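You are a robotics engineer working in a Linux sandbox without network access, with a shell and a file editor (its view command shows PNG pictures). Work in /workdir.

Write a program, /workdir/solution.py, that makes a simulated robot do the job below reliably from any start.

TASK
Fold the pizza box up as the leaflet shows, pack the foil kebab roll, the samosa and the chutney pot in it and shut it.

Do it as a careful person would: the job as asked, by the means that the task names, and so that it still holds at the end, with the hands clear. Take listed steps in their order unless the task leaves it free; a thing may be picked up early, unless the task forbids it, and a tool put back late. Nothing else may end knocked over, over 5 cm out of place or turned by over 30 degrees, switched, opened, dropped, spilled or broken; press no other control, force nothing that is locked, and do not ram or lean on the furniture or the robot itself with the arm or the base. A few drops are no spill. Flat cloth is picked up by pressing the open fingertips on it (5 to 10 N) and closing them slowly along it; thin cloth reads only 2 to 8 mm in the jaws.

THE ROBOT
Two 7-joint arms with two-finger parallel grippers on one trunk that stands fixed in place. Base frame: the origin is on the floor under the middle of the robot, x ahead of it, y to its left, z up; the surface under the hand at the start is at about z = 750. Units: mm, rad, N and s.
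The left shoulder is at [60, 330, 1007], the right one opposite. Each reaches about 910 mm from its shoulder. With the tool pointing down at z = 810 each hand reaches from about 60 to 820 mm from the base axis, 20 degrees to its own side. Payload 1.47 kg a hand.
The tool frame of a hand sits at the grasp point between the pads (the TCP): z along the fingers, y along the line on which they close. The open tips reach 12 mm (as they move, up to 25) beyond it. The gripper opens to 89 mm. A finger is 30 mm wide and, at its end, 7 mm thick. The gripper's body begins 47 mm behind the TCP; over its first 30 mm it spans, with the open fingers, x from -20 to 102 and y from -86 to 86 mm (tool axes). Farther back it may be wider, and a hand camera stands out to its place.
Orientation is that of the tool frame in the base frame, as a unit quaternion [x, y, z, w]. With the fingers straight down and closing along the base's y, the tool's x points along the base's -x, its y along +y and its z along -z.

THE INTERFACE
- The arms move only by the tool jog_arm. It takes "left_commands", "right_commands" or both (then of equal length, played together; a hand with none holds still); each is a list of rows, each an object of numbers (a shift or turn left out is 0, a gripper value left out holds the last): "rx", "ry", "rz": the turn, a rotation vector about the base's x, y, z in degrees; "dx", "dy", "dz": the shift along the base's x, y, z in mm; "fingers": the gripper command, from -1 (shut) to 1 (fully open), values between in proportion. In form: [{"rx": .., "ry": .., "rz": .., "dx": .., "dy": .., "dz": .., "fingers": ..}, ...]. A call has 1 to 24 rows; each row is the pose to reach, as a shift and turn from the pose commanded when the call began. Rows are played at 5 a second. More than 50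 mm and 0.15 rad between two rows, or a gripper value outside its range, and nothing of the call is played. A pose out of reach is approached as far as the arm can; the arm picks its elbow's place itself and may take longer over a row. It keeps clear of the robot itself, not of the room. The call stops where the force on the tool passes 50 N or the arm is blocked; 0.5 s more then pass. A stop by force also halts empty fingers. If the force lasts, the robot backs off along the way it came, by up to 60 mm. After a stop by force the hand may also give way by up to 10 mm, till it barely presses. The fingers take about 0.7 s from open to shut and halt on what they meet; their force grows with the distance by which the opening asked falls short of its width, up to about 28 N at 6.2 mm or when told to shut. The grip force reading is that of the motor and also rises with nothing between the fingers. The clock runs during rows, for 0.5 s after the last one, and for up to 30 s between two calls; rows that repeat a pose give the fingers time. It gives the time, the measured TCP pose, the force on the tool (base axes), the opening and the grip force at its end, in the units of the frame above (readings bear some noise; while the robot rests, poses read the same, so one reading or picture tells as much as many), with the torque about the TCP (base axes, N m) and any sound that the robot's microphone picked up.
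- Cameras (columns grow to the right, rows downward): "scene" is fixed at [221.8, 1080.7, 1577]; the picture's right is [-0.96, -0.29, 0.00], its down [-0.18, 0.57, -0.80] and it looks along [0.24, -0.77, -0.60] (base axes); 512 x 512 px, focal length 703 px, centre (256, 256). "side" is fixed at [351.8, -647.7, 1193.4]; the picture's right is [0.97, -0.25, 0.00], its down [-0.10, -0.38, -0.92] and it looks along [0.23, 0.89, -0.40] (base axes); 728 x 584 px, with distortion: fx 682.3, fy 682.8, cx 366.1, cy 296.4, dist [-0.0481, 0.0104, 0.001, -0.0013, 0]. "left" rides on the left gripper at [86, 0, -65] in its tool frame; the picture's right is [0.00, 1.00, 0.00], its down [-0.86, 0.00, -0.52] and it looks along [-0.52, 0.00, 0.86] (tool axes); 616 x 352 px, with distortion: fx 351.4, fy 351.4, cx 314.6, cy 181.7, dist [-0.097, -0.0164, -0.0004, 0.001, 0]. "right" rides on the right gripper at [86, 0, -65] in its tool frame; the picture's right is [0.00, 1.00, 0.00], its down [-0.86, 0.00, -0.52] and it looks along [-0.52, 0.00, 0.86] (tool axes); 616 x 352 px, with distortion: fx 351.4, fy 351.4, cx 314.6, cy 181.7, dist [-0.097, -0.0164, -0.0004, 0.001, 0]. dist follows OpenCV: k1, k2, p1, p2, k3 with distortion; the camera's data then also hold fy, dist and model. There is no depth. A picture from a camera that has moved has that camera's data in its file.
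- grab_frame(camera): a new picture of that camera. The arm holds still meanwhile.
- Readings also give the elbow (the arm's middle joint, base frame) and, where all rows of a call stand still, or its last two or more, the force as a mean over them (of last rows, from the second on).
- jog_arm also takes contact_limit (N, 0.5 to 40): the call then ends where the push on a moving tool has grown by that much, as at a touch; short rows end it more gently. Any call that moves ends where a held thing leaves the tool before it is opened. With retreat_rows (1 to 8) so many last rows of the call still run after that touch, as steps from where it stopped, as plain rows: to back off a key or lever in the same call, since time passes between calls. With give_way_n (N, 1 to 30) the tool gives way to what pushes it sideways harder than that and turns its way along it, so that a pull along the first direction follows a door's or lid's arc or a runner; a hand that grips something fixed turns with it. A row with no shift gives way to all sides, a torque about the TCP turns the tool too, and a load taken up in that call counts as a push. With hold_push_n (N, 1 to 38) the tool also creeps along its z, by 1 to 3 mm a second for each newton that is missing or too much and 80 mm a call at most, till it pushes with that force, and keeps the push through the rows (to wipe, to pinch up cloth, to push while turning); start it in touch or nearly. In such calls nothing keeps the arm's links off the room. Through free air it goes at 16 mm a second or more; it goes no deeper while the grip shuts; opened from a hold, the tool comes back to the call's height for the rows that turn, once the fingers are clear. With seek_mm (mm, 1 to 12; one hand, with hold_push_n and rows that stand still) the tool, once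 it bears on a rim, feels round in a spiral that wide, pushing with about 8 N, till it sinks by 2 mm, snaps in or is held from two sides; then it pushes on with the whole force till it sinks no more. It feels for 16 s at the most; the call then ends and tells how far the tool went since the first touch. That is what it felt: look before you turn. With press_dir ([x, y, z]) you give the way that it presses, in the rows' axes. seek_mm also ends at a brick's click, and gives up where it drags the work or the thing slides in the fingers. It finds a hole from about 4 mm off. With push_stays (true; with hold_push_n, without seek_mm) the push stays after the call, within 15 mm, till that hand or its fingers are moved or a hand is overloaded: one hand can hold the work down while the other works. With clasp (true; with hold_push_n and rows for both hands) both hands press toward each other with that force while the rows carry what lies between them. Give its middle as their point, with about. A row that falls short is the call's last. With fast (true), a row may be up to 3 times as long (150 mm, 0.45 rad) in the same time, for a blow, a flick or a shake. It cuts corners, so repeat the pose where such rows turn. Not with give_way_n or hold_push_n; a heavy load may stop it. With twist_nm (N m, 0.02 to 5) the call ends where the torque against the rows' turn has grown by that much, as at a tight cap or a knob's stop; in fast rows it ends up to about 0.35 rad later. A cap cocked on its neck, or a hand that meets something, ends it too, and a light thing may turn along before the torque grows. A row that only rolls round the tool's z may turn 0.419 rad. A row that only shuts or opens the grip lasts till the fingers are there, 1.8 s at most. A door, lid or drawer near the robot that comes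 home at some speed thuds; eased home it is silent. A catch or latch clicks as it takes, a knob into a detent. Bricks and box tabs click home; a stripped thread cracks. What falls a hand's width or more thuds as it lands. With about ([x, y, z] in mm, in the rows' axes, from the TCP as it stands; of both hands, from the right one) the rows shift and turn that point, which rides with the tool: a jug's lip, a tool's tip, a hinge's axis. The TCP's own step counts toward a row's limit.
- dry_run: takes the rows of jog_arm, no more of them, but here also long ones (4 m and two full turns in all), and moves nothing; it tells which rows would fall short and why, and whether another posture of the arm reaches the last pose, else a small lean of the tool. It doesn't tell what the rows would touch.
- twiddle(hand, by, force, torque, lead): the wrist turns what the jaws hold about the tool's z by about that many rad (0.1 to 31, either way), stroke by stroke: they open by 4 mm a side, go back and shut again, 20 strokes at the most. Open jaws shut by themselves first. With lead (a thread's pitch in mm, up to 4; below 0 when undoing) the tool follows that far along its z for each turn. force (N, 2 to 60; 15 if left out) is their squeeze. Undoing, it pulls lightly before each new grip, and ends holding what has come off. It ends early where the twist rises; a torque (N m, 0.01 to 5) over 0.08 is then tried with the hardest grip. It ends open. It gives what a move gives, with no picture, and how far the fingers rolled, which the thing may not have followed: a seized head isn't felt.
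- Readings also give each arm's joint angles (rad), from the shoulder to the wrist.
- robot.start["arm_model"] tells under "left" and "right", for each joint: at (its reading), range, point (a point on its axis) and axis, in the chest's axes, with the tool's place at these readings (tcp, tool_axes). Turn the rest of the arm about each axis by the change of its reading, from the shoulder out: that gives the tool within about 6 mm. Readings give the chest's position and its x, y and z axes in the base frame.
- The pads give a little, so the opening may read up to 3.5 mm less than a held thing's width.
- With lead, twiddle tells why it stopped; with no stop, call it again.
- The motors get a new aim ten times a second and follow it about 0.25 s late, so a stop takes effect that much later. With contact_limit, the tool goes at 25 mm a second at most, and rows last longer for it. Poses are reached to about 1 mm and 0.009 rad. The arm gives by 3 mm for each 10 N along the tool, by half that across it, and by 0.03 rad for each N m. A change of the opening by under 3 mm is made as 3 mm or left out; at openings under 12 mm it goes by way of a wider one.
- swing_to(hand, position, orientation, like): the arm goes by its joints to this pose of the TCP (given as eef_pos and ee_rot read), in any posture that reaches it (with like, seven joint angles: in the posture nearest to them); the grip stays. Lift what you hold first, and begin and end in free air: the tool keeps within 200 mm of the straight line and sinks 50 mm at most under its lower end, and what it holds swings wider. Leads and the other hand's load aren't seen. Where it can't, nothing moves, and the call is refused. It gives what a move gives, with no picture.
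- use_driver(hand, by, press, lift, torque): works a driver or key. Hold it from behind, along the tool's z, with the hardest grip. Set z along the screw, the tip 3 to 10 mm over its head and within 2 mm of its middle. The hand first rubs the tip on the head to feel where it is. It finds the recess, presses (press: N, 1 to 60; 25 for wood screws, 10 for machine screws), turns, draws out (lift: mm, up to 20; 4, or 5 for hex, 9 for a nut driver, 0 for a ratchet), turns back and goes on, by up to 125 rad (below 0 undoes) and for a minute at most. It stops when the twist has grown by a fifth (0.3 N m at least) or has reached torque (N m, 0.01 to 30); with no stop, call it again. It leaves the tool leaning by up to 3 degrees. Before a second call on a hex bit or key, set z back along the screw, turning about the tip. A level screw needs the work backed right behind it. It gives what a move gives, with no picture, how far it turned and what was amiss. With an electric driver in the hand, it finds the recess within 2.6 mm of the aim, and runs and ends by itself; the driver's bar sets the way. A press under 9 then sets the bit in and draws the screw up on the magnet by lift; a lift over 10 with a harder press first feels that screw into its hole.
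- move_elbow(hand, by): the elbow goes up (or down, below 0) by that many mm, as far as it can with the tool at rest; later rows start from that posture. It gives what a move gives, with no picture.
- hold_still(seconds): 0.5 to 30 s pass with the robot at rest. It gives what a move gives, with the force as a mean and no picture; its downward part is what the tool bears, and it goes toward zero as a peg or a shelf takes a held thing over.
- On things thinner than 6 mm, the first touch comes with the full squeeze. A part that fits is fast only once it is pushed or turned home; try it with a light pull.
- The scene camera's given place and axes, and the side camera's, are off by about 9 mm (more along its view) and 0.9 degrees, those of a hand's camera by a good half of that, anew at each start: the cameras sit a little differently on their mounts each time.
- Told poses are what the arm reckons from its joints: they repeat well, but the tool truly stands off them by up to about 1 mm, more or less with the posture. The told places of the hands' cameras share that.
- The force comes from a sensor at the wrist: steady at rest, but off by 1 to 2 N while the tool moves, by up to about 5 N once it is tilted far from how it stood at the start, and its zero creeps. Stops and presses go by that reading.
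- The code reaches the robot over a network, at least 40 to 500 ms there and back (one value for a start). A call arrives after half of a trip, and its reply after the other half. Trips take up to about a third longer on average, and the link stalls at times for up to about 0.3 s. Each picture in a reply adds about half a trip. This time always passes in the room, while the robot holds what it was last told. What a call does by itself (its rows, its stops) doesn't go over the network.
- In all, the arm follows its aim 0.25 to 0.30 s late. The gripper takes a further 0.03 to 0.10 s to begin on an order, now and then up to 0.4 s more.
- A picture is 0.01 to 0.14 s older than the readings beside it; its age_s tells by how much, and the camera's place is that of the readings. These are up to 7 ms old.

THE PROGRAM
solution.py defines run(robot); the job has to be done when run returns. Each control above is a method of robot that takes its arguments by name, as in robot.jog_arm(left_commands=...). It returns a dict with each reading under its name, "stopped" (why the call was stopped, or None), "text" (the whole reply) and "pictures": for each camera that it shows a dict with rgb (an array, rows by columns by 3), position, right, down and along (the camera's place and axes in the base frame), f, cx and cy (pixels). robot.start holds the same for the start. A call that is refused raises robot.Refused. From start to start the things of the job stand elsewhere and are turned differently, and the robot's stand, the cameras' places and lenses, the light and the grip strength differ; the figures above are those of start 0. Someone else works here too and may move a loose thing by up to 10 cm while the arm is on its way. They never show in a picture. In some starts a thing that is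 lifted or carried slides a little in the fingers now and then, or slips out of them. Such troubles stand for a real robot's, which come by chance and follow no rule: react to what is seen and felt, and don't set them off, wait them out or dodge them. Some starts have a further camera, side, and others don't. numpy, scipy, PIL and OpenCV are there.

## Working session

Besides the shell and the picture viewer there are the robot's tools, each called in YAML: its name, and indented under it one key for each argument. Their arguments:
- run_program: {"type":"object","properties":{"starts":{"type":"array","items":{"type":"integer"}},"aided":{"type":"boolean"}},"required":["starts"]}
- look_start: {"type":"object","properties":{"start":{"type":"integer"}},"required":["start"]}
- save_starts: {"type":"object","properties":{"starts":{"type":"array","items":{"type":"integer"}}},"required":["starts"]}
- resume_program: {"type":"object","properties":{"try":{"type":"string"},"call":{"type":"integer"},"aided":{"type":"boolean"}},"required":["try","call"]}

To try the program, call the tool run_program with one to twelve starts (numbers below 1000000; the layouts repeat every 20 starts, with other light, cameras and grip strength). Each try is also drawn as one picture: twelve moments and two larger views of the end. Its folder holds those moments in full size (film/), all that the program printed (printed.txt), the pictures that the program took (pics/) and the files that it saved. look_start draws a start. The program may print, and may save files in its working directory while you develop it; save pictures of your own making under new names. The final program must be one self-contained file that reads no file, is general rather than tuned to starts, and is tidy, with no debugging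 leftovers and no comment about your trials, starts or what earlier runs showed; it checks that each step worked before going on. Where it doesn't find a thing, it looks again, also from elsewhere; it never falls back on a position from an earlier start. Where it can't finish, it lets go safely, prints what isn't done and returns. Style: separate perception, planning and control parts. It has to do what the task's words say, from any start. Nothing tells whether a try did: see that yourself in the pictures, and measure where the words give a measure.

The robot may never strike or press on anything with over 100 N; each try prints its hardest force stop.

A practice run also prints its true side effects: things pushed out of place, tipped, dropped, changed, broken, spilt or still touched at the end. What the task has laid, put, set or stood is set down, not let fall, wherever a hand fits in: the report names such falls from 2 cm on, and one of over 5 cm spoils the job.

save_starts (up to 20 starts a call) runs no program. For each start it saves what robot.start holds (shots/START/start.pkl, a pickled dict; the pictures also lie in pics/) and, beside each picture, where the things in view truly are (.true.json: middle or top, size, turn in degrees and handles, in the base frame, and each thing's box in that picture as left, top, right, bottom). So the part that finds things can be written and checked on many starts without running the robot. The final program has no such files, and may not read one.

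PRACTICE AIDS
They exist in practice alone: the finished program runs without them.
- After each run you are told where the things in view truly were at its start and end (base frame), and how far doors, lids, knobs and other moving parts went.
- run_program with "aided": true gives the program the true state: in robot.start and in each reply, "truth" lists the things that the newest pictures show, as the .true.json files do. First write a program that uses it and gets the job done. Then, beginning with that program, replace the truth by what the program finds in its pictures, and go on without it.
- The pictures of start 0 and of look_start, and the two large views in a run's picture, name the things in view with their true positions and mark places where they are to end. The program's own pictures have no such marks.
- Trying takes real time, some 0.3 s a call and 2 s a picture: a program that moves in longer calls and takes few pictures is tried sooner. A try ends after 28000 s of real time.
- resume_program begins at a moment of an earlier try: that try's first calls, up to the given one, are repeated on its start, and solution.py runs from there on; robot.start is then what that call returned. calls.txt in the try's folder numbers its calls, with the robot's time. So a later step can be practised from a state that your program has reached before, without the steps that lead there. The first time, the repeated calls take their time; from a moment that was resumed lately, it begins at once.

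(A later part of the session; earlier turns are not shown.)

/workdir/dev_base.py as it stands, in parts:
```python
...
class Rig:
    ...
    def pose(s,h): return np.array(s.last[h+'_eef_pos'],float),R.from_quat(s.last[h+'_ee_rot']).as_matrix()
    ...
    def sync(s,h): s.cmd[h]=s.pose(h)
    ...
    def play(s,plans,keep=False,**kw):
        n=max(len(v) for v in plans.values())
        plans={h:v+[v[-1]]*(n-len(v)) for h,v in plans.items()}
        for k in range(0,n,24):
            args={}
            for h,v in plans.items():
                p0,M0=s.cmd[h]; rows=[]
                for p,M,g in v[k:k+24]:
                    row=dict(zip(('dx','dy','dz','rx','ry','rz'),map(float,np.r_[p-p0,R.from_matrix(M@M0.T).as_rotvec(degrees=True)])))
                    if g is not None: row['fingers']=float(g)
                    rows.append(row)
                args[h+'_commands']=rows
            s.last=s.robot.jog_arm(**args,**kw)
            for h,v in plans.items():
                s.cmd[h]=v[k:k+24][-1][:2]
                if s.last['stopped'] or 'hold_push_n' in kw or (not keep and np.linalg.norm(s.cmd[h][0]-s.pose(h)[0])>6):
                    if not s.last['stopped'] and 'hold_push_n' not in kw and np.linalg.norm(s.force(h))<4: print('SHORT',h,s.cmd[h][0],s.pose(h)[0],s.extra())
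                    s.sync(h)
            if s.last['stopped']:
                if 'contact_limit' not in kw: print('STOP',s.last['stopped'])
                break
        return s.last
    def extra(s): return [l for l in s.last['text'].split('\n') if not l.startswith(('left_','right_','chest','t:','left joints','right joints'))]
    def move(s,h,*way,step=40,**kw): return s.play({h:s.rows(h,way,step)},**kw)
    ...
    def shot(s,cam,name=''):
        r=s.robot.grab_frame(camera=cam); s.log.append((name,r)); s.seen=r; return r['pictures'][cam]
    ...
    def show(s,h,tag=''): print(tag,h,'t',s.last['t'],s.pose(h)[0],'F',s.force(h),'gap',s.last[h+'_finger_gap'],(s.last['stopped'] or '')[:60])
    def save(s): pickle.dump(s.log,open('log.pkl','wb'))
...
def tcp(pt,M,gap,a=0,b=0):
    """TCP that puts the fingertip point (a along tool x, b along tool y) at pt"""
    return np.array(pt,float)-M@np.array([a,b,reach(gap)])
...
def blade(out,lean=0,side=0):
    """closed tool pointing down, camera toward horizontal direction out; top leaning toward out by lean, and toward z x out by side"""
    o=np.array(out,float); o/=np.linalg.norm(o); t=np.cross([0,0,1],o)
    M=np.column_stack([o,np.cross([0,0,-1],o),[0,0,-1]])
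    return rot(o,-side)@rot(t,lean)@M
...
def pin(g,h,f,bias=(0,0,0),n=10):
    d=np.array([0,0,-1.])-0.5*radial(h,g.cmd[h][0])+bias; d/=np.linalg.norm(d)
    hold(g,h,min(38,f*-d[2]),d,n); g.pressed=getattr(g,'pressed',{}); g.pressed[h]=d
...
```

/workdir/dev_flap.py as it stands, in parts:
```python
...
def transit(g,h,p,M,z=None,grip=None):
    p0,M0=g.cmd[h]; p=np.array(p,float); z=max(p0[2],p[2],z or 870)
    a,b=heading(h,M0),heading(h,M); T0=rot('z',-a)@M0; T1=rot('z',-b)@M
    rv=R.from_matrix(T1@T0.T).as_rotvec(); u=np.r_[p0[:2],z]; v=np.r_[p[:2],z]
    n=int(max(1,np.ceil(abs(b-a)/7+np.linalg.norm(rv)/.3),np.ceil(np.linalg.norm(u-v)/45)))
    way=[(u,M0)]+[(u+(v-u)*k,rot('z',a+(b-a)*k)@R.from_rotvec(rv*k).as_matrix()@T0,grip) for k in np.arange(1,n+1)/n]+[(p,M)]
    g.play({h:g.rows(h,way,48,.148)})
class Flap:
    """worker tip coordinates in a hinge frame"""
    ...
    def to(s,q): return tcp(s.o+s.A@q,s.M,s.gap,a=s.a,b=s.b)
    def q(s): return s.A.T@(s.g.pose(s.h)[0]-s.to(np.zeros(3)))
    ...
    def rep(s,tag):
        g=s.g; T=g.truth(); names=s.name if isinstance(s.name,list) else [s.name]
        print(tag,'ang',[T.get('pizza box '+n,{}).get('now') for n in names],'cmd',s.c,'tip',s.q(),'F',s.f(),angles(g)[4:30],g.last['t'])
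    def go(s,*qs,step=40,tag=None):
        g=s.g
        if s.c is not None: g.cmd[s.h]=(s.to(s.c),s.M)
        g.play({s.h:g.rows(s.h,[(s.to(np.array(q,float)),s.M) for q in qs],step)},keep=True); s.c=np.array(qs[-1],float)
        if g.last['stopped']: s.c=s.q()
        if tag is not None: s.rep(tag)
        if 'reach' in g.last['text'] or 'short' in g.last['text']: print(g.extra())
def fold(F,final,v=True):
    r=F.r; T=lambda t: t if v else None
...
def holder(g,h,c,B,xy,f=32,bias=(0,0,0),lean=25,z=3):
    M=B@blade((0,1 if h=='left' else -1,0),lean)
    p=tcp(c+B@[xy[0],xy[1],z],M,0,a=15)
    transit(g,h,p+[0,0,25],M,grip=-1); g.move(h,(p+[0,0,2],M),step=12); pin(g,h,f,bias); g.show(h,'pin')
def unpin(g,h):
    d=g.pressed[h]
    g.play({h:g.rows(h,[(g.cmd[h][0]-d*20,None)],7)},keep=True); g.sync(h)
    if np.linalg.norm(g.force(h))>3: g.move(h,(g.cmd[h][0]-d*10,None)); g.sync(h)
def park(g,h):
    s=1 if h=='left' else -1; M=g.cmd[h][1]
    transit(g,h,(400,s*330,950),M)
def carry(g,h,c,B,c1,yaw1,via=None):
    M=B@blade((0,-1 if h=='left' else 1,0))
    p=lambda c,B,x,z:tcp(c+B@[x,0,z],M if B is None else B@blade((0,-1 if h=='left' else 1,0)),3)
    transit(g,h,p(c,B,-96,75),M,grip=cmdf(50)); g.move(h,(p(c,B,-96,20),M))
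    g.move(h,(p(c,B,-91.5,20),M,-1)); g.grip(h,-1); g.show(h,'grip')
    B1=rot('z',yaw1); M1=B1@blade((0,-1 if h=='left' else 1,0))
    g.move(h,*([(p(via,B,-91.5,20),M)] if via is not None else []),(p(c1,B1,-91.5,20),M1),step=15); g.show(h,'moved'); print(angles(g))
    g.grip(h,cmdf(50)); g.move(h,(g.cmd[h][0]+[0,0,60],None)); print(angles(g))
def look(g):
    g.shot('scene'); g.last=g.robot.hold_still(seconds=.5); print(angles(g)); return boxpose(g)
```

```bash
cd /workdir && tail -3 runs/020_start0/calls.txt; python3 - <<'EOF'
s=open('/workdir/dev_base.py').read()
s=s.replace("            s.last=s.robot.jog_arm(**args,**kw)\n","            s.last=s.robot.jog_arm(**args,**kw)\n            if 'out of reach' in s.last['text']:\n                print(s.extra(),[(h,s.pose(h)[0],v[k:k+24][-1][0]) for h,v in plans.items()])\n                if any(np.linalg.norm(s.pose(h)[0]-v[k:k+24][-1][0])>15 for h,v in plans.items()): raise RuntimeError('short')\n")
open('/workdir/dev_base.py','w').write(s)
s=open('/workdir/dev_flap.py').read()
s=s.replace("        if 'reach' in g.last['text'] or 'short' in g.last['text']: print(g.extra())\n","")
s=s.replace("z=max(p0[2],p[2],z or 870)","z=z or max(min(p0[2],900),p[2],870)")
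s=s.replace("""    M=B@blade((0,1 if h=='left' else -1,0),lean)
    p=tcp(c+B@[xy[0],xy[1],z],M,0,a=15)""","""    M=B@blade((0,(1 if h=='left' else -1)*np.sign(lean),0),lean)
    p=tcp(c+B@[xy[0],xy[1],z],M,0,a=15*np.sign(lean))""")
open('/workdir/dev_flap.py','w').write(s)
EOF
cat > exp.py <<'EOF'
def run(robot):
    g=Rig(robot)
    g.move('right',(g.cmd['right'][0]+[0,0,60],None))
    g.pressed={'left':np.array([-.45,.2,.0])*-1+[0,0,-.85]}; g.move('left',(g.cmd['left'][0]+[0,0,30],None)); g.sync('left')
    park(g,'right')
    c,B=look(g)
    r=robot.dry_run(left_commands=[{'dx':300},{'dy':-500,'dx':-50,'dz':200}],right_commands=[{'dz':10},{'dz':10}]); print(r)
    carry(g,'left',c,B,np.array([455,150,750.]),0,via=c+[-20,70,0])
    transit(g,'left',(450,380,900),B@blade((1,0,0)),grip=-1)
    c,B=look(g)
    sg,name=1,'right'
    ex=B[:,0]*sg
    holder(g,'right',c,B,(-20*sg,-10),bias=0.15*ex,lean=-30)
    F=Flap(g,'left',c+B@[sg*91.5,5,0],ex,53,B@blade((sg,0,0)),name+' side')
    transit(g,'left',F.to([59,0,20]),F.M); print(g.last['left_joint angles'])
    fold(F,146)
    c,B=look(g)
    g.save()
EOF
cat dev_base.py dev_flap.py exp.py > solution.py
```

```text
70 141.5 s jog_arm
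71 143.2 s jog_arm
72 144.7 s jog_arm
```

resume_program:
  try: "020_start0"
  call: 72
  aided: true

```text
start 0: the program ran to its end; ended at 219 s after 39 calls; force stops 0; side effects: pizza box is still touched; picture: runs/022_start0/film.png
truly, at the start (base frame, mm): pizza box middle [503.0, 51.0, 751.0], turned 15.0 degrees; foil kebab roll middle [725.0, 146.0, 764.0], turned -95.0 degrees; pizza box inside top [503.0, 52.0, 753.0], turned 15.0 degrees; samosa middle [682.0, 258.0, 764.0], turned 103.0 degrees; chutney pot middle [718.0, -86.0, 764.0], turned -30.0 degrees; toothpick holder middle [429.0, -161.0, 764.0], turned -46.0 degrees; holder cap middle [405.0, -184.0, 764.0], turned -49.0 degrees; pizza box left front ear middle [421.0, -98.0, 751.0], turned to -0.0 degrees (shut 90.0, open 0.0); pizza box inner wall middle [551.0, -126.0, 751.0], turned to -0.0 degrees (shut 90.0, open 0.0); pizza box wall top middle [543.0, -97.0, 751.0], turned to -0.0 degrees (shut 90.0, open 0.0); pizza box front wall middle [535.0, -68.0, 751.0], turned to -0.0 degrees (shut 90.0, open 0.0); curry plate middle [446.0, -317.0, 764.0], turned -50.0 degrees; peach saucer middle [595.0, -195.0, 761.0], turned -90.0 degrees; jug lid middle [632.0, -402.0, 970.0], turned 28.0 degrees; pizza box left side middle [389.0, 20.0, 751.0], turned to 0.0 degrees (shut 90.0, open 0.0); pizza box left lid wing middle [336.0, 259.0, 751.0], turned to 0.0 degrees (shut 90.0, open 0.0)
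truly, at the end (base frame, mm): pizza box middle [454.0, 150.0, 751.0], turned 0.0 degrees; foil kebab roll middle [725.0, 146.0, 764.0], turned -95.0 degrees; pizza box inside top [454.0, 151.0, 753.0], turned 0.0 degrees; samosa middle [682.0, 258.0, 764.0], turned 103.0 degrees; chutney pot middle [718.0, -86.0, 764.0], turned -30.0 degrees; pizza box right side middle [554.0, 149.0, 777.0], turned to 71.4 degrees (shut 90.0, open 0.0); pizza box left side middle [358.0, 150.0, 778.0], turned to 79.4 degrees (shut 90.0, open 0.0); pizza box front wall middle [454.0, 26.0, 752.0], turned to 0.1 degrees (shut 90.0, open 0.0); pizza box right back ear middle [555.0, 272.0, 776.0], turned to -0.8 degrees (shut 90.0, open 0.0); pizza box back wall middle [454.0, 273.0, 751.0], turned to 0.1 degrees (shut 90.0, open 0.0); pizza box left front ear middle [352.0, 28.0, 777.0], turned to -10.0 degrees (shut 90.0, open 0.0); pizza box right front ear middle [554.0, 27.0, 776.0], turned to -0.8 degrees (shut 90.0, open 0.0); pizza box wall top middle [453.0, -3.0, 752.0], turned to -0.0 degrees (shut 90.0, open 0.0); pizza box left back ear middle [353.0, 272.0, 777.0], turned to -10.0 degrees (shut 90.0, open 0.0); pizza box inner wall middle [453.0, -33.0, 752.0], turned to -0.0 degrees (shut 90.0, open 0.0); pizza box lid middle [455.0, 391.0, 752.0], turned to -0.1 degrees (shut 90.0, open 0.0)
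truly, parts that move: pizza box left front ear turns from 90 (shut) to 0 (open) degrees: -0 at the start, -22.7 to -0 on the way, -10 at the end; pizza box inner wall turns from 90 (shut) to 0 (open) degrees: -0 at the start, -0 to -0 on the way, -0 at the end; pizza box wall top turns from 90 (shut) to 0 (open) degrees: -0 at the start, -0 to -0 on the way, -0 at the end; pizza box front wall turns from 90 (shut) to 0 (open) degrees: -0 at the start, -0 to 0.1 on the way, 0.1 at the end; pizza box left side turns from 90 (shut) to 0 (open) degrees: 0 at the start, 0 to 145.7 on the way, 79.4 at the end; pizza box left lid wing turns from 90 (shut) to 0 (open) degrees: 0 at the start, 0 to 0 on the way, 0 at the end; pizza box right side turns from 90 (shut) to 0 (open) degrees: 0 at the start, 0 to 137.3 on the way, 71.4 at the end; pizza box back wall turns from 90 (shut) to 0 (open) degrees: 0 at the start, 0 to 0.1 on the way, 0.1 at the end
n': [90.0, 0.0]}, {'name': 'pizza box inner wall', 'centre': [546.0, -123.0, 752.0], 'handles': [[550.0, -141.0, 752.0]], 'moves': 'turns', 'axis': [-0.97, -0.25, 0.0], 'pivot': [539.0, -98.0, 752.0], 'now': -0.0, 'shut_open': [90.0, 0.0]}, {'name': 'curry plate', 'centre': [446.0, -317.0, 764.0], 'size': [185.0, 185.0, 28.0], 'yaw': -50.0, 'tilt': 0, 'foot_top_z': [750.0, 778.0]}], 'pictures': {}}
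grip left t 164.1 [410.2  29.5 795. ] F [0.4 0.2 0.5] gap 2.7 
moved left t 166.8 [363.  150.3 794.8] F [-0.2 -0.6  3.2] gap 2.7 
box [454.0, 150.0, 751.0] 0.0 t0 bw=0 fw=0 iw=0 lbe=-10 lfe=-10 ls=90 rs=0 wt=0
box [454.0, 150.0, 751.0] 0.0 t0 bw=-0 fw=0 iw=0 lbe=-10 lfe=-10 ls=79 rs=0 wt=0
box [454.0, 150.0, 751.0] 0.0 t0 bw=-0 lbe=-10 llw=0 l=0 lf=0 rbe=0 rlw=0
pin right t 185.5 [434.1 139.8 781.3] F [-3.9  3.8 32. ] gap 0.0 
[0.22, 0.6, 0.099, 1.726, -0.073, 0.822, 0.344]
touch ang [0.1] cmd [59.  0. -1.] tip [59.4 -0.3  0.6] F [1.6 0.2 2.6] [454.0, 150.0, 751.0] 0.0  192.8
in ang [1.0] cmd [50.   0.   0.6] tip [53.   0.6  1.4] F [ 7.  -0.9 -0.2] [454.0, 150.0, 751.0] 0.0  194.4
load ang [3.5] cmd [45.5 -0.3  0.6] tip [52.6  0.4  3.7] F [14.2 -1.5 -0.7] [454.0, 150.0, 751.0] 0.0  195.7
9 ang [9.9] cmd [43.6 -0.8  5.7] tip [51.5  0.6  9.7] F [16.  -1.  -1.2] [454.0, 150.0, 751.0] 0.0  197.0
18 ang [17.0] cmd [41.1 -1.1 12.9] tip [50.2  0.5 16.1] F [16.5  0.2 -0.9] [454.0, 150.0, 751.0] 0.0  198.4
26 ang [27.8] cmd [37.5 -1.1 20.4] tip [46.3  0.5 25.3] F [16.   0.6  2.4] [454.0, 150.0, 751.0] 0.0  200.0
32 ang [33.9] cmd [34.8 -0.9 23.4] tip [43.7  0.6 30.1] F [15.3 -0.2  4. ] [454.0, 150.0, 751.0] 0.0  201.3
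back ang [18.9] cmd [44.8 -0.9 14.7] tip [49.8  0.5 17.7] F [9.5 0.7 2.2] [454.0, 150.0, 751.0] 0.0  202.7
seat ang [15.2] cmd [48.6  0.   2.1] tip [50.9  0.1  3.4] F [ 4.5 -0.5  0.3] [454.0, 150.0, 751.0] 0.0  205.2
30 ang [30.8] cmd [42.2  0.  15.8] tip [45.6  0.1 16.7] F [ 7.3 -0.3 -0.8] [454.0, 150.0, 751.0] 0.0  206.8
45 ang [46.3] cmd [34.1  0.  26.8] tip [37.   0.3 28.2] F [ 6.6 -0.6  0. ] [454.0, 150.0, 751.0] 0.0  208.3
60 ang [61.4] cmd [23.4  0.  35.2] tip [26.2 -0.  36.7] F [ 5.4 -0.9  0.7] [454.0, 150.0, 751.0] 0.0  209.7
146 ang [137.3] cmd [-36.4   0.   25.7] tip [-31.2   0.2  32.1] F [5.4 0.  6.6] [454.0, 150.0, 751.0] 0.0  212.2
   free ang [71.4] cmd [21.6  0.  43. ] tip [21.1 -0.7 44. ] F [ 0.2 -0.2  0.1] [454.0, 150.0, 751.0] 0.0  215.6
box [454.0, 150.0, 751.0] 0.0 t0 bw=0 fw=0 iw=-0 lbe=-10 lfe=-10 ls=79 l=-0 rbe=-1 rfe=-1 rs=71 wt=-0
```

```bash
cd /workdir && tail -2 runs/022_start0/calls.txt; cat >> dev_flap.py <<'EOF'
def ear(g,h,c,B,sx,sy,final=166,v=True):
    name=('left' if sx<0 else 'right')
    M=B@blade((0,sy,0))
    F=Flap(g,h,c,B[:,0],0,M,[name+(' front' if sy<0 else ' back')+' ear',name+' side'],a=0)
    def pt(a,z=22,back=0):
        t=np.radians(a); u=np.array([-np.sin(t),np.cos(t)]); n=np.array([np.cos(t),np.sin(t)])
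        d=14*abs(n[0])+15*abs(n[1])+1.5+back; q=np.array([96,93.3])+34*u+d*n
        return np.array([sx*q[0],sy*q[1],z])
    transit(g,h,F.to(pt(0,80,22)),M)
    F.go(pt(0,22,22),tag='down')
    for a in (30,60,90,120,145,final) if v else (final,):
        F.go(*[pt(b) for b in np.arange(0 if F.c[1]*sy>125 and a in(30,final) else a-15,a+1,(a/np.ceil(a/15)))][:-1],pt(a),step=10,tag=a)
    F.go(*[pt(b) for b in (150,130,110,90,75)],step=6,tag='free')
    F.go(pt(75,85),tag='up')
EOF
cat > exp.py <<'EOF'
def run(robot):
    g=Rig(robot)
    g.move('left',(g.cmd['left'][0]+[0,0,30],None))
    g.move('right',(g.cmd['right'][0]+[0,0,30],None)); g.sync('right')
    transit(g,'left',(450,380,900),B0@blade((0,1,0)))
    c,B=look(g)
    holder(g,'right',c,B,(0,-30),f=14,lean=20)
    ear(g,'left',c,B,1,1); ear(g,'left',c,B,-1,1)
    unpin(g,'right'); transit(g,'right',(450,-150,900),B@blade((0,-1,0)))
    holder(g,'left',c,B,(0,20),f=14,lean=18)
    g.shot('side')
    ear(g,'right',c,B,1,-1); ear(g,'right',c,B,-1,-1)
    c,B=look(g); g.shot('side')
    g.save()
B0=np.eye(3)
EOF
cat dev_base.py dev_flap.py exp.py > solution.py
```

```text
110 217.1 s grab_frame
111 218.6 s hold_still
```

resume_program:
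  try: "022_start0"
  call: 111
  aided: true

```text
start 0: the program ran to its end; ended at 331 s after 58 calls; force stops 0; side effects: pizza box is still touched; picture: runs/023_start0/film.png
truly, at the start (base frame, mm): pizza box middle [503.0, 51.0, 751.0], turned 15.0 degrees; foil kebab roll middle [725.0, 146.0, 764.0], turned -95.0 degrees; pizza box inside top [503.0, 52.0, 753.0], turned 15.0 degrees; samosa middle [682.0, 258.0, 764.0], turned 103.0 degrees; chutney pot middle [718.0, -86.0, 764.0], turned -30.0 degrees; toothpick holder middle [429.0, -161.0, 764.0], turned -46.0 degrees; holder cap middle [405.0, -184.0, 764.0], turned -49.0 degrees; pizza box left front ear middle [421.0, -98.0, 751.0], turned to -0.0 degrees (shut 90.0, open 0.0); pizza box inner wall middle [551.0, -126.0, 751.0], turned to -0.0 degrees (shut 90.0, open 0.0); pizza box wall top middle [543.0, -97.0, 751.0], turned to -0.0 degrees (shut 90.0, open 0.0); pizza box front wall middle [535.0, -68.0, 751.0], turned to -0.0 degrees (shut 90.0, open 0.0); curry plate middle [446.0, -317.0, 764.0], turned -50.0 degrees; peach saucer middle [595.0, -195.0, 761.0], turned -90.0 degrees; jug lid middle [632.0, -402.0, 970.0], turned 28.0 degrees; pizza box left side middle [389.0, 20.0, 751.0], turned to 0.0 degrees (shut 90.0, open 0.0); pizza box left lid wing middle [336.0, 259.0, 751.0], turned to 0.0 degrees (shut 90.0, open 0.0)
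truly, at the end (base frame, mm): pizza box middle [453.0, 147.0, 751.0], turned 0.0 degrees; foil kebab roll middle [725.0, 146.0, 764.0], turned -95.0 degrees; pizza box inside top [453.0, 149.0, 753.0], turned 0.0 degrees; samosa middle [682.0, 258.0, 764.0], turned 103.0 degrees; chutney pot middle [718.0, -86.0, 764.0], turned -30.0 degrees; pizza box left front ear middle [380.0, 50.0, 786.0], turned to 81.6 degrees (shut 90.0, open 0.0); pizza box left side middle [353.0, 148.0, 777.0], turned to 71.7 degrees (shut 90.0, open 0.0); pizza box right side middle [555.0, 147.0, 776.0], turned to 65.8 degrees (shut 90.0, open 0.0); pizza box left back ear middle [381.0, 246.0, 786.0], turned to 80.6 degrees (shut 90.0, open 0.0); pizza box back wall middle [454.0, 271.0, 751.0], turned to 0.0 degrees (shut 90.0, open 0.0); pizza box right back ear middle [529.0, 246.0, 787.0], turned to 79.9 degrees (shut 90.0, open 0.0); pizza box front wall middle [453.0, 24.0, 752.0], turned to 0.1 degrees (shut 90.0, open 0.0); pizza box wall top middle [452.0, -6.0, 752.0], turned to -0.0 degrees (shut 90.0, open 0.0); pizza box right front ear middle [529.0, 49.0, 787.0], turned to 79.3 degrees (shut 90.0, open 0.0); pizza box inner wall middle [452.0, -35.0, 752.0], turned to -0.0 degrees (shut 90.0, open 0.0); toothpick holder middle [429.0, -161.0, 764.0], turned -46.0 degrees
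truly, parts that move: pizza box left front ear turns from 90 (shut) to 0 (open) degrees: -0 at the start, -10.1 to 157.5 on the way, 81.6 at the end; pizza box inner wall turns from 90 (shut) to 0 (open) degrees: -0 at the start, -0 to -0 on the way, -0 at the end; pizza box wall top turns from 90 (shut) to 0 (open) degrees: -0 at the start, -0 to -0 on the way, -0 at the end; pizza box front wall turns from 90 (shut) to 0 (open) degrees: -0 at the start, -0 to 0.1 on the way, 0.1 at the end; pizza box left side turns from 90 (shut) to 0 (open) degrees: 0 at the start, 0 to 92.1 on the way, 71.7 at the end; pizza box left lid wing turns from 90 (shut) to 0 (open) degrees: 0 at the start, 0 to 0 on the way, 0 at the end; pizza box right side turns from 90 (shut) to 0 (open) degrees: 0.1 at the start, 0.1 to 137.3 on the way, 65.8 at the end; pizza box back wall turns from 90 (shut) to 0 (open) degrees: 0.1 at the start, 0 to 0.1 on the way, 0 at the end
 121.   85. ] tip [-68.6 120.6  84.5] F [ 0.1 -0.1  0.2] [453.0, 147.0, 751.0] 0.0  280.1
pin left t 290.8 [452.7 161.4 780.5] F [ 1.4 -2.  13.6] gap 0.0 
down ang [-0.8, 66.0] cmd [ 133.5 -127.3   22. ] tip [ 132.8 -127.2   21. ] F [-0.1  0.4 -0.5] [453.0, 147.0, 751.0] 0.0  296.5
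30 ang [16.2, 90.0] cmd [  97.3 -133.3   22. ] tip [  97.5 -134.7   22. ] F [ 1.5  0.  -0.3] [453.0, 147.0, 751.0] 0.0  298.3
60 ang [48.5, 89.6] cmd [  77.3 -128.9   22. ] tip [  77.5 -129.8   22.1] F [ 0.7 -1.2  0.2] [453.0, 147.0, 751.0] 0.0  299.8
90 ang [90.1, 86.2] cmd [  62.  -109.8   22. ] tip [  61.5 -110.3   21.7] F [ 0.4 -0.9  0.1] [453.0, 147.0, 751.0] 0.0  301.4
120 ang [113.4, 76.6] cmd [ 55.8 -94.9  22. ] tip [ 55.8 -95.2  22. ] F [ 0.3 -0.8  0.5] [453.0, 147.0, 751.0] 0.0  302.8
145 ang [134.4, 71.0] cmd [ 58.8 -77.8  22. ] tip [ 58.6 -78.4  22.1] F [-0.3 -0.5  0.3] [453.0, 147.0, 751.0] 0.0  304.3
166 ang [153.2, 65.9] cmd [ 69.6 -64.8  22. ] tip [ 69.9 -65.3  21.8] F [-0.7 -0.1  0.2] [453.0, 147.0, 751.0] 0.0  305.8
free ang [79.4, 65.9] cmd [  68.2 -121.    22. ] tip [  68.2 -121.    22.4] F [-0.1  0.1 -0.1] [453.0, 147.0, 751.0] 0.0  309.4
up ang [79.3, 65.9] cmd [  68.2 -121.    85. ] tip [  67.9 -121.2   84.6] F [-0.   0.1 -0.1] [453.0, 147.0, 751.0] 0.0  310.7
down ang [-10.0, 72.5] cmd [-133.5 -127.3   22. ] tip [-133.1 -128.    21.7] F [0.1 0.  0.5] [453.0, 147.0, 751.0] 0.0  314.2
30 ang [12.8, 90.5] cmd [ -97.3 -133.3   22. ] tip [ -97.5 -133.7   21.9] F [-1.  -0.4 -0.3] [453.0, 147.0, 751.0] 0.0  316.1
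60 ang [45.5, 91.9] cmd [ -77.3 -128.9   22. ] tip [ -77.4 -129.3   21.6] F [-1.3 -0.4 -0.1] [453.0, 147.0, 751.0] 0.0  317.5
90 ang [89.6, 90.3] cmd [ -62.  -109.8   22. ] tip [ -61.8 -110.6   22.2] F [-0.2 -1.3  0.4] [453.0, 147.0, 751.0] 0.0  319.2
120 ang [116.3, 85.2] cmd [-55.8 -94.9  22. ] tip [-55.6 -95.7  21.9] F [ 0.4 -0.8  0.2] [453.0, 147.0, 751.0] 0.0  320.4
145 ang [138.3, 78.8] cmd [-58.8 -77.8  22. ] tip [-58.9 -78.5  22. ] F [ 0.4 -0.6  0.3] [453.0, 147.0, 751.0] 0.0  321.9
166 ang [157.5, 72.4] cmd [-69.6 -64.8  22. ] tip [-69.7 -64.6  21.8] F [ 0.5 -0.5  0.3] [453.0, 147.0, 751.0] 0.0  323.4
free ang [81.6, 71.7] cmd [ -68.2 -121.    22. ] tip [ -69.  -121.    22.5] F [ 0.4 -0.1  0.2] [453.0, 147.0, 751.0] 0.0  327.0
up ang [81.6, 71.7] cmd [ -68.2 -121.    85. ] tip [ -68.8 -121.4   85.2] F [-0.   0.1  0. ] [453.0, 147.0, 751.0] 0.0  328.3
box [453.0, 147.0, 751.0] 0.0 t0 bw=0 fw=0 iw=-0 lbe=81 lfe=82 ls=72 rbe=80 rfe=79 rs=66 wt=-0
```

```bash
cd /workdir && cat runs/023_start0/printed.txt | cut -c1-260; ls runs/023_start0/pics
```

```text
SHORT right [433.7 139.7 811.1] [430.6 132.6 791.3] []
box [453.0, 148.0, 751.0] 0.0 t0 bw=0 fw=0 iw=-0 lbe=-10 lfe=-10 llw=0 ls=79 l=-0 rfe=-1 rs=71 wt=-0
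pin right t 240.9 [452.3 122.9 781.2] F [ 1.9  3.3 11.6] gap 0.0 
down ang [-0.8, 71.4] cmd [133.5 127.3  22. ] tip [133.3 127.1  22.3] F [ 0.2 -0.3  0.1] [453.0, 148.0, 751.0] 0.0  245.7
30 ang [14.9, 90.1] cmd [ 97.3 133.3  22. ] tip [ 97.1 133.   21.6] F [1.5 0.3 0.4] [453.0, 148.0, 751.0] 0.0  248.3
60 ang [47.4, 90.0] cmd [ 77.3 128.9  22. ] tip [ 77.4 128.   21. ] F [1.5 0.7 0.5] [453.0, 148.0, 751.0] 0.0  249.8
90 ang [90.1, 84.1] cmd [ 62.  109.8  22. ] tip [ 62.3 108.9  21.4] F [0.3 1.  0.6] [453.0, 147.0, 751.0] 0.0  251.4
120 ang [113.4, 74.1] cmd [55.8 94.9 22. ] tip [56.5 94.5 21.8] F [-0.3  0.4  0.6] [453.0, 147.0, 751.0] 0.0  253.5
145 ang [135.5, 70.8] cmd [58.8 77.8 22. ] tip [59.6 77.9 21.3] F [-0.   0.4  0.5] [453.0, 147.0, 751.0] 0.0  255.0
166 ang [154.3, 66.1] cmd [69.6 64.8 22. ] tip [70.6 64.7 21.6] F [0.2 0.6 0.2] [453.0, 147.0, 751.0] 0.0  256.5
free ang [80.0, 66.1] cmd [ 68.2 121.   22. ] tip [ 68.9 121.3  21.3] F [ 0.3 -0.2  0.2] [453.0, 147.0, 751.0] 0.0  260.1
up ang [79.9, 66.1] cmd [ 68.2 121.   85. ] tip [ 67.8 121.1  84.6] F [ 0.2 -0.1  0. ] [453.0, 147.0, 751.0] 0.0  261.4
down ang [-10.0, 79.3] cmd [-133.5  127.3   22. ] tip [-132.7  127.5   21.1] F [-0.2 -0.2  0. ] [453.0, 147.0, 751.0] 0.0  265.0
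30 ang [15.0, 90.1] cmd [-97.3 133.3  22. ] tip [-97.6 132.5  21.9] F [-0.5  0.3  0.3] [453.0, 147.0, 751.0] 0.0  267.6
60 ang [46.4, 92.1] cmd [-77.3 128.9  22. ] tip [-76.7 128.4  21.8] F [-1.2  0.5 -0.1] [453.0, 147.0, 751.0] 0.0  269.0
90 ang [88.1, 89.8] cmd [-62.  109.8  22. ] tip [-61.5 110.2  21.9] F [0.1 0.6 0.6] [453.0, 147.0, 751.0] 0.0  270.8
120 ang [114.3, 85.0] cmd [-55.8  94.9  22. ] tip [-56.   94.5  21.9] F [0.1 0.6 0.3] [453.0, 147.0, 751.0] 0.0  272.1
145 ang [136.9, 80.0] cmd [-58.8  77.8  22. ] tip [-58.6  77.2  21.3] F [0.7 0.2 0.6] [453.0, 147.0, 751.0] 0.0  273.6
166 ang [155.5, 72.6] cmd [-69.6  64.8  22. ] tip [-70.   64.6  21.6] F [0.7 0.  0.2] [453.0, 147.0, 751.0] 0.0  275.1
free ang [80.6, 72.5] cmd [-68.2 121.   22. ] tip [-67.1 120.8  21.9] F [ 0.3 -0.2  0. ] [453.0, 147.0, 751.0] 0.0  278.8
up ang [80.6, 72.5] cmd [-68.2 121.   85. ] tip [-68.6 120.6  84.5] F [ 0.1 -0.1  0.2] [453.0, 147.0, 751.0] 0.0  280.1
pin left t 290.8 [452.7 161.4 780.5] F [ 1.4 -2.  13.6] gap 0.0 
down ang [-0.8, 66.0] cmd [ 133.5 -127.3   22. ] tip [ 132.8 -127.2   21. ] F [-0.1  0.4 -0.5] [453.0, 147.0, 751.0] 0.0  296.5
30 ang [16.2, 90.0] cmd [  97.3 -133.3   22. ] tip [  97.5 -134.7   22. ] F [ 1.5  0.  -0.3] [453.0, 147.0, 751.0] 0.0  298.3
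60 ang [48.5, 89.6] cmd [  77.3 -128.9   22. ] tip [  77.5 -129.8   22.1] F [ 0.7 -1.2  0.2] [453.0, 147.0, 751.0] 0.0  299.8
90 ang [90.1, 86.2] cmd [  62.  -109.8   22. ] tip [  61.5 -110.3   21.7] F [ 0.4 -0.9  0.1] [453.0, 147.0, 751.0] 0.0  301.4
120 ang [113.4, 76.6] cmd [ 55.8 -94.9  22. ] tip [ 55.8 -95.2  22. ] F [ 0.3 -0.8  0.5] [453.0, 147.0, 751.0] 0.0  302.8
145 ang [134.4, 71.0] cmd [ 58.8 -77.8  22. ] tip [ 58.6 -78.4  22.1] F [-0.3 -0.5  0.3] [453.0, 147.0, 751.0] 0.0  304.3
166 ang [153.2, 65.9] cmd [ 69.6 -64.8  22. ] tip [ 69.9 -65.3  21.8] F [-0.7 -0.1  0.2] [453.0, 147.0, 751.0] 0.0  305.8
free ang [79.4, 65.9] cmd [  68.2 -121.    22. ] tip [  68.2 -121.    22.4] F [-0.1  0.1 -0.1] [453.0, 147.0, 751.0] 0.0  309.4
up ang [79.3, 65.9] cmd [  68.2 -121.    85. ] tip [  67.9 -121.2   84.6] F [-0.   0.1 -0.1] [453.0, 147.0, 751.0] 0.0  310.7
down ang [-10.0, 72.5] cmd [-133.5 -127.3   22. ] tip [-133.1 -128.    21.7] F [0.1 0.  0.5] [453.0, 147.0, 751.0] 0.0  314.2
30 ang [12.8, 90.5] cmd [ -97.3 -133.3   22. ] tip [ -97.5 -133.7   21.9] F [-1.  -0.4 -0.3] [453.0, 147.0, 751.0] 0.0  316.1
60 ang [45.5, 91.9] cmd [ -77.3 -128.9   22. ] tip [ -77.4 -129.3   21.6] F [-1.3 -0.4 -0.1] [453.0, 147.0, 751.0] 0.0  317.5
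90 ang [89.6, 90.3] cmd [ -62.  -109.8   22. ] tip [ -61.8 -110.6   22.2] F [-0.2 -1.3  0.4] [453.0, 147.0, 751.0] 0.0  319.2
120 ang [116.3, 85.2] cmd [-55.8 -94.9  22. ] tip [-55.6 -95.7  21.9] F [ 0.4 -0.8  0.2] [453.0, 147.0, 751.0] 0.0  320.4
145 ang [138.3, 78.8] cmd [-58.8 -77.8  22. ] tip [-58.9 -78.5  22. ] F [ 0.4 -0.6  0.3] [453.0, 147.0, 751.0] 0.0  321.9
166 ang [157.5, 72.4] cmd [-69.6 -64.8  22. ] tip [-69.7 -64.6  21.8] F [ 0.5 -0.5  0.3] [453.0, 147.0, 751.0] 0.0  323.4
free ang [81.6, 71.7] cmd [ -68.2 -121.    22. ] tip [ -69.  -121.    22.5] F [ 0.4 -0.1  0.2] [453.0, 147.0, 751.0] 0.0  327.0
up ang [81.6, 71.7] cmd [ -68.2 -121.    85. ] tip [ -68.8 -121.4   85.2] F [-0.   0.1  0. ] [453.0, 147.0, 751.0] 0.0  328.3
box [453.0, 147.0, 751.0] 0.0 t0 bw=0 fw=0 iw=-0 lbe=81 lfe=82 ls=72 rbe=80 rfe=79 rs=66 wt=-0
149_scene.json
149_scene.png
184_side.json
184_side.png
207_scene.json
207_scene.png
209_side.json
209_side.png
```

View /workdir/runs/023_start0/pics/209_side.png

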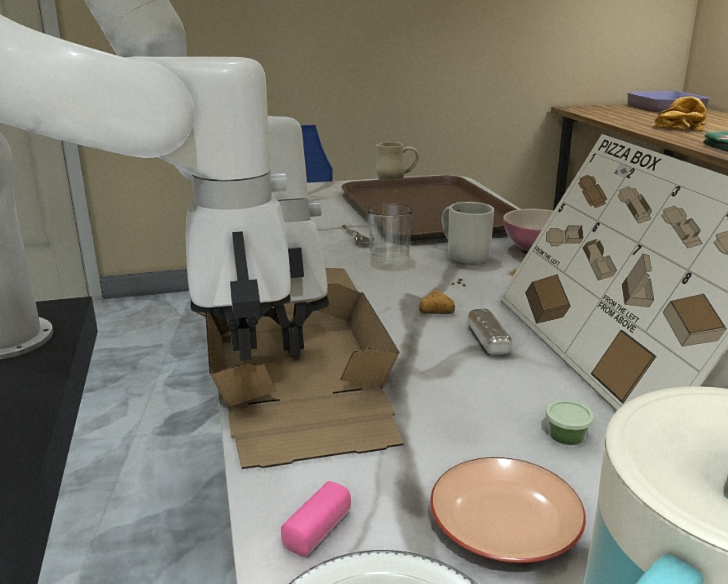

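```bash
cd /workdir && head -12 runs/020_start0/printed.txt; tail -8 runs/023_start0/calls.txt
```

```text
un ang 120.5 cmd [-21.5   0.   40.5] tip [-22.3  -0.7  41.2] F [ 3.1 -0.6 -0.1] [503.0, 51.0, 751.0] 15.0  66.5
un ang 114.8 cmd [-17.    0.   40.5] tip [-18.5   0.3  43.4] F [ 1.8 -1.1  1.4] [503.0, 51.0, 751.0] 15.0  67.8
un ang 110.0 cmd [-12.    0.   40.5] tip [-14.4   0.8  42.6] F [ 1.6 -0.   1.8] [503.0, 51.0, 751.0] 15.0  69.1
un ang 101.1 cmd [-6.   0.  40.5] tip [-7.5  0.7 42.6] F [ 2.5 -0.5  1. ] [503.0, 51.0, 751.0] 15.0  70.4
un ang 94.0 cmd [ 0.   0.  40.5] tip [-2.   0.5 42.6] F [ 1.5 -0.4  0.8] [503.0, 51.0, 751.0] 15.0  71.6
un ang 86.6 cmd [ 6.   0.  40.5] tip [ 3.6  0.4 41.7] F [ 1.  -0.3 -0.3] [503.0, 51.0, 751.0] 15.0  72.9
un ang 80.1 cmd [12.   0.  40.5] tip [ 9.5  0.3 41.8] F [ 0.7 -0.2 -0.4] [503.0, 51.0, 751.0] 15.0  74.2
un ang 73.4 cmd [18.   0.  40.5] tip [15.4  0.5 42.3] F [ 0.4 -0.1  0. ] [503.0, 51.0, 751.0] 15.0  75.5
un ang 67.6 cmd [24.   0.  40.5] tip [22.1  0.8 42.3] F [0.2 0.3 0. ] [503.0, 51.0, 751.0] 15.0  76.7
un ang 67.6 cmd [30.   0.  40.5] tip [27.7  1.1 41.7] F [0.  0.1 0.2] [503.0, 51.0, 751.0] 15.0  78.0
un ang 67.6 cmd [36.   0.  40.5] tip [33.8  1.  42.1] F [-0.  -0.1  0.1] [503.0, 51.0, 751.0] 15.0  79.2
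re ang 67.6 cmd [24.   0.  40.5] tip [21.8  0.5 42.4] F [ 0.3 -0.1  0.2] [503.0, 51.0, 751.0] 15.0  80.7
162 320.4 s jog_arm
163 321.9 s jog_arm
164 323.4 s jog_arm
165 327.0 s jog_arm
166 328.3 s jog_arm
167 328.6 s grab_frame
168 330.2 s hold_still
169 330.5 s grab_frame
```

```bash
cd /workdir && cat > exp.py <<'EOF'
def run(robot):
    g=Rig(robot); h='right'
    c,B=look(g)
    sx,sy=-1,-1
    M=B@blade((0,sy,0))
    F=Flap(g,h,c,B[:,0],0,M,['left front ear','left side'],a=0)
    def pt(a,z=22,back=0):
        t=np.radians(a); u=np.array([-np.sin(t),np.cos(t)]); n=np.array([np.cos(t),np.sin(t)])
        d=14*abs(n[0])+15*abs(n[1])+1.5+back; q=np.array([96,93.3])+34*u+d*n
        return np.array([sx*q[0],sy*q[1],z])
    F.go(pt(70,85),pt(70,22))
    for wait in (0.5,4,20):
        F.go(*[pt(b) for b in (90,110,130,150,166)],step=10,tag='in')
        g.last=robot.hold_still(seconds=wait); F.rep('held')
        F.go(*[pt(b) for b in (150,130,110)],step=6); F.go(pt(90),pt(70),step=2,tag='free')
    F.go(*[pt(b) for b in (90,110,130,150,166,185)],step=10,tag='in')
    F.go(*[pt(b) for b in (166,150,130,110)],step=6); F.go(pt(90),pt(70),step=2,tag='free')
    F.go(pt(70,85),(-135,-50,85),(-135,-50,35))
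    for wait in (0.5,20):
        F.go((-107,-50,35),step=5,tag='side in')
        g.last=robot.hold_still(seconds=wait); F.rep('held')
        F.go((-135,-50,35),step=1.5,tag='side out')
    g.save()
EOF
cat dev_base.py dev_flap.py exp.py > solution.py
```

```text
(no output)
```

resume_program:
  try: "023_start0"
  call: 169
  aided: true

```text
start 0: the program ran to its end; ended at 438 s after 25 calls; force stops 0; side effects: pizza box is still touched; picture: runs/024_start0/film.png
truly, at the start (base frame, mm): pizza box middle [503.0, 51.0, 751.0], turned 15.0 degrees; foil kebab roll middle [725.0, 146.0, 764.0], turned -95.0 degrees; pizza box inside top [503.0, 52.0, 753.0], turned 15.0 degrees; samosa middle [682.0, 258.0, 764.0], turned 103.0 degrees; chutney pot middle [718.0, -86.0, 764.0], turned -30.0 degrees; toothpick holder middle [429.0, -161.0, 764.0], turned -46.0 degrees; holder cap middle [405.0, -184.0, 764.0], turned -49.0 degrees; pizza box left front ear middle [421.0, -98.0, 751.0], turned to -0.0 degrees (shut 90.0, open 0.0); pizza box inner wall middle [551.0, -126.0, 751.0], turned to -0.0 degrees (shut 90.0, open 0.0); pizza box wall top middle [543.0, -97.0, 751.0], turned to -0.0 degrees (shut 90.0, open 0.0); pizza box front wall middle [535.0, -68.0, 751.0], turned to -0.0 degrees (shut 90.0, open 0.0); curry plate middle [446.0, -317.0, 764.0], turned -50.0 degrees; peach saucer middle [595.0, -195.0, 761.0], turned -90.0 degrees; jug lid middle [632.0, -402.0, 970.0], turned 28.0 degrees; pizza box left side middle [389.0, 20.0, 751.0], turned to 0.0 degrees (shut 90.0, open 0.0); pizza box left lid wing middle [336.0, 259.0, 751.0], turned to 0.0 degrees (shut 90.0, open 0.0)
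truly, at the end (base frame, mm): pizza box middle [453.0, 148.0, 751.0], turned 0.0 degrees; foil kebab roll middle [725.0, 146.0, 764.0], turned -95.0 degrees; pizza box inside top [453.0, 149.0, 753.0], turned 0.0 degrees; samosa middle [682.0, 258.0, 764.0], turned 103.0 degrees; chutney pot middle [718.0, -86.0, 764.0], turned -30.0 degrees; pizza box left side middle [357.0, 148.0, 778.0], turned to 79.9 degrees (shut 90.0, open 0.0); pizza box left front ear middle [386.0, 58.0, 783.0], turned to 96.2 degrees (shut 90.0, open 0.0); pizza box right side middle [556.0, 147.0, 776.0], turned to 65.8 degrees (shut 90.0, open 0.0); pizza box left back ear middle [386.0, 246.0, 783.0], turned to 80.5 degrees (shut 90.0, open 0.0); pizza box back wall middle [454.0, 271.0, 751.0], turned to 0.0 degrees (shut 90.0, open 0.0); pizza box right back ear middle [530.0, 246.0, 787.0], turned to 79.8 degrees (shut 90.0, open 0.0); pizza box right front ear middle [529.0, 49.0, 787.0], turned to 79.2 degrees (shut 90.0, open 0.0); pizza box front wall middle [453.0, 24.0, 752.0], turned to 0.0 degrees (shut 90.0, open 0.0); pizza box wall top middle [453.0, -6.0, 752.0], turned to -0.0 degrees (shut 90.0, open 0.0); pizza box inner wall middle [453.0, -35.0, 752.0], turned to -0.0 degrees (shut 90.0, open 0.0); pizza box lid middle [454.0, 389.0, 751.0], turned to -0.0 degrees (shut 90.0, open 0.0)
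truly, parts that move: pizza box left front ear turns from 90 (shut) to 0 (open) degrees: -0 at the start, -10 to 171.9 on the way, 96.2 at the end; pizza box inner wall turns from 90 (shut) to 0 (open) degrees: -0 at the start, -0 to -0 on the way, -0 at the end; pizza box wall top turns from 90 (shut) to 0 (open) degrees: -0 at the start, -0 to -0 on the way, -0 at the end; pizza box front wall turns from 90 (shut) to 0 (open) degrees: -0 at the start, -0 to 0.1 on the way, 0 at the end; pizza box left side turns from 90 (shut) to 0 (open) degrees: 0 at the start, 0 to 92.1 on the way, 79.9 at the end; pizza box left lid wing turns from 90 (shut) to 0 (open) degrees: 0 at the start, 0 to 0 on the way, 0 at the end; pizza box right side turns from 90 (shut) to 0 (open) degrees: 71.4 at the start, 65.8 to 90.1 on the way, 65.8 at the end; pizza box right back ear turns from 90 (shut) to 0 (open) degrees: -0.8 at the start, -0.8 to 154.3 on the way, 79.8 at the end
box [453.0, 147.0, 751.0] 0.0 t0 bw=0 fw=0 iw=-0 lbe=80 lfe=82 ls=72 rbe=80 rfe=79 rs=66 wt=-0
in ang [155.7, 71.6] cmd [-69.6 -64.8  22. ] tip [-69.8 -64.5  22.1] F [ 0.5 -0.3  0. ] [453.0, 147.0, 751.0] 0.0  336.8
held ang [155.3, 71.6] cmd [-69.6 -64.8  22. ] tip [-69.7 -64.8  22.2] F [ 0.5 -0.2  0.4] [453.0, 147.0, 751.0] 0.0  338.1
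free ang [87.5, 71.6] cmd [ -71.  -124.1   22. ] tip [ -71.  -123.9   22.1] F [ 0.1 -0.1 -0.2] [453.0, 147.0, 751.0] 0.0  344.8
in ang [155.9, 71.6] cmd [-69.6 -64.8  22. ] tip [-69.8 -64.1  22. ] F [ 0.4 -0.5  0.6] [453.0, 147.0, 751.0] 0.0  347.7
held ang [155.5, 71.6] cmd [-69.6 -64.8  22. ] tip [-69.6 -64.4  22. ] F [ 0.6 -0.2  0.2] [453.0, 147.0, 751.0] 0.0  352.5
free ang [91.7, 71.6] cmd [ -71.  -124.1   22. ] tip [ -71.2 -123.3   21.7] F [ 0.1 -0.5  0.1] [453.0, 147.0, 751.0] 0.0  359.0
in ang [155.3, 71.6] cmd [-69.6 -64.8  22. ] tip [-69.5 -64.2  22. ] F [ 0.3 -0.5  0.3] [453.0, 147.0, 751.0] 0.0  361.9
held ang [155.0, 71.5] cmd [-69.6 -64.8  22. ] tip [-69.2 -64.4  22. ] F [ 0.8 -0.4  0.1] [453.0, 148.0, 751.0] 0.0  382.8
free ang [91.8, 71.5] cmd [ -71.  -124.1   22. ] tip [ -71.1 -124.2   21.8] F [ 0.2 -0.2 -0.2] [453.0, 148.0, 751.0] 0.0  389.4
in ang [171.9, 67.5] cmd [-82.3 -58.   22. ] tip [-81.9 -57.3  22.2] F [ 1.  -0.1 -0.1] [453.0, 148.0, 751.0] 0.0  392.6
free ang [96.3, 67.5] cmd [ -71.  -124.1   22. ] tip [ -70.7 -124.    22.2] F [ 0.2  0.1 -0.1] [453.0, 148.0, 751.0] 0.0  399.8
side in ang [96.2, 87.8] cmd [-107.  -50.   35.] tip [-107.7  -49.6   35. ] F [-0.8 -0.3  0.2] [453.0, 148.0, 751.0] 0.0  404.2
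held ang [96.2, 87.9] cmd [-107.  -50.   35.] tip [-107.7  -49.6   35. ] F [-0.6 -0.2 -0.3] [453.0, 148.0, 751.0] 0.0  405.5
side out ang [96.2, 79.9] cmd [-135.  -50.   35.] tip [-135.1  -49.2   35.2] F [ 0.3 -0.2 -0.2] [453.0, 148.0, 751.0] 0.0  410.1
side in ang [96.2, 88.0] cmd [-107.  -50.   35.] tip [-107.4  -49.8   34.3] F [-0.8 -0.4 -0.7] [453.0, 148.0, 751.0] 0.0  412.2
held ang [96.2, 88.2] cmd [-107.  -50.   35.] tip [-107.1  -49.6   34.7] F [-0.5 -0.2 -0.6] [453.0, 148.0, 751.0] 0.0  433.1
side out ang [96.2, 79.9] cmd [-135.  -50.   35.] tip [-135.6  -49.5   35.1] F [ 0.2 -0.3 -0.3] [453.0, 148.0, 751.0] 0.0  437.7
```

```bash
cd /workdir
tail -2 runs/024_start0/calls.txt; cat > exp.py <<'EOF'
def run(robot):
    g=Rig(robot); h='right'
    c,B=look(g)
    g.move('right',(g.cmd['right'][0]+[0,0,60],None))
    pin(g,'left',26); g.show('left')
    ex=-B[:,1]; r=111
    F=Flap(g,h,c+B@[0,-96.5,0],ex,r,B@blade((0,-1,0)),['front wall','wall top','inner wall','left front ear','right front ear','left side','right side'])
    transit(g,h,F.to([r+6,0,20]),F.M)
    F.go((r+6,0,5)); F.go((r+6,0,-1),step=2,tag='touch')
    z0=F.q()[2] if F.f()[2]>0.8 else 0.3
    F.go((r+6,0,z0),(r-3,0,z0),step=4,tag='in')
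    def load(N,t,k=2.2):
        f=F.f(); u=np.array([np.cos(t),0,np.sin(t)])
        return -u*(N-f@u)/k+[0,f[1]/3,0]
    F.go(F.c+load(9,0)*[1,1,0],step=3,tag='load')
    x0=F.q()[0]-r; arc=lambda t:np.array([x0+r*np.cos(t),0,z0+r*np.sin(t)])
    ang=lambda: np.arcsin(np.clip((F.q()[2]-z0)/r,0,1))
    for a in (5,10,15,20,25,30):
        t=ang(); F.go(F.c+arc(np.radians(a))-arc(t)+load(9,t),step=3.5,tag=a)
    t=ang(); F.go(F.c+arc(t-np.radians(16))-arc(t)+load(2,t),step=5,tag='back')
    z=F.q()[2]
    F.go((x0+r+5,0,z),(x0+r+5,0,z0+1.5),(x0+r-4,0,z0+1.5),step=6,tag='seat')
    h0=17
    for a in (20,30,45,60,75,90,100):
        t=np.radians(a); F.go((x0+108*np.cos(t)-3,0,z0+108*np.sin(t)-h0),step=6,tag=a)
    g.shot('side')
    for rho in (30,45,60,75,90,105):
        t=np.radians(90+rho); r2=42
        F.go((x0-4+r2*np.cos(t)-(30 if rho>90 else 15 if rho==90 else 0),0,z0+57+r2*np.sin(t)),step=6,tag=('rho',rho))
    g.shot('side')
    g.save()
EOF
cat dev_base.py dev_flap.py exp.py > solution.py
```

```text
193 433.1 s hold_still
194 437.7 s jog_arm
```

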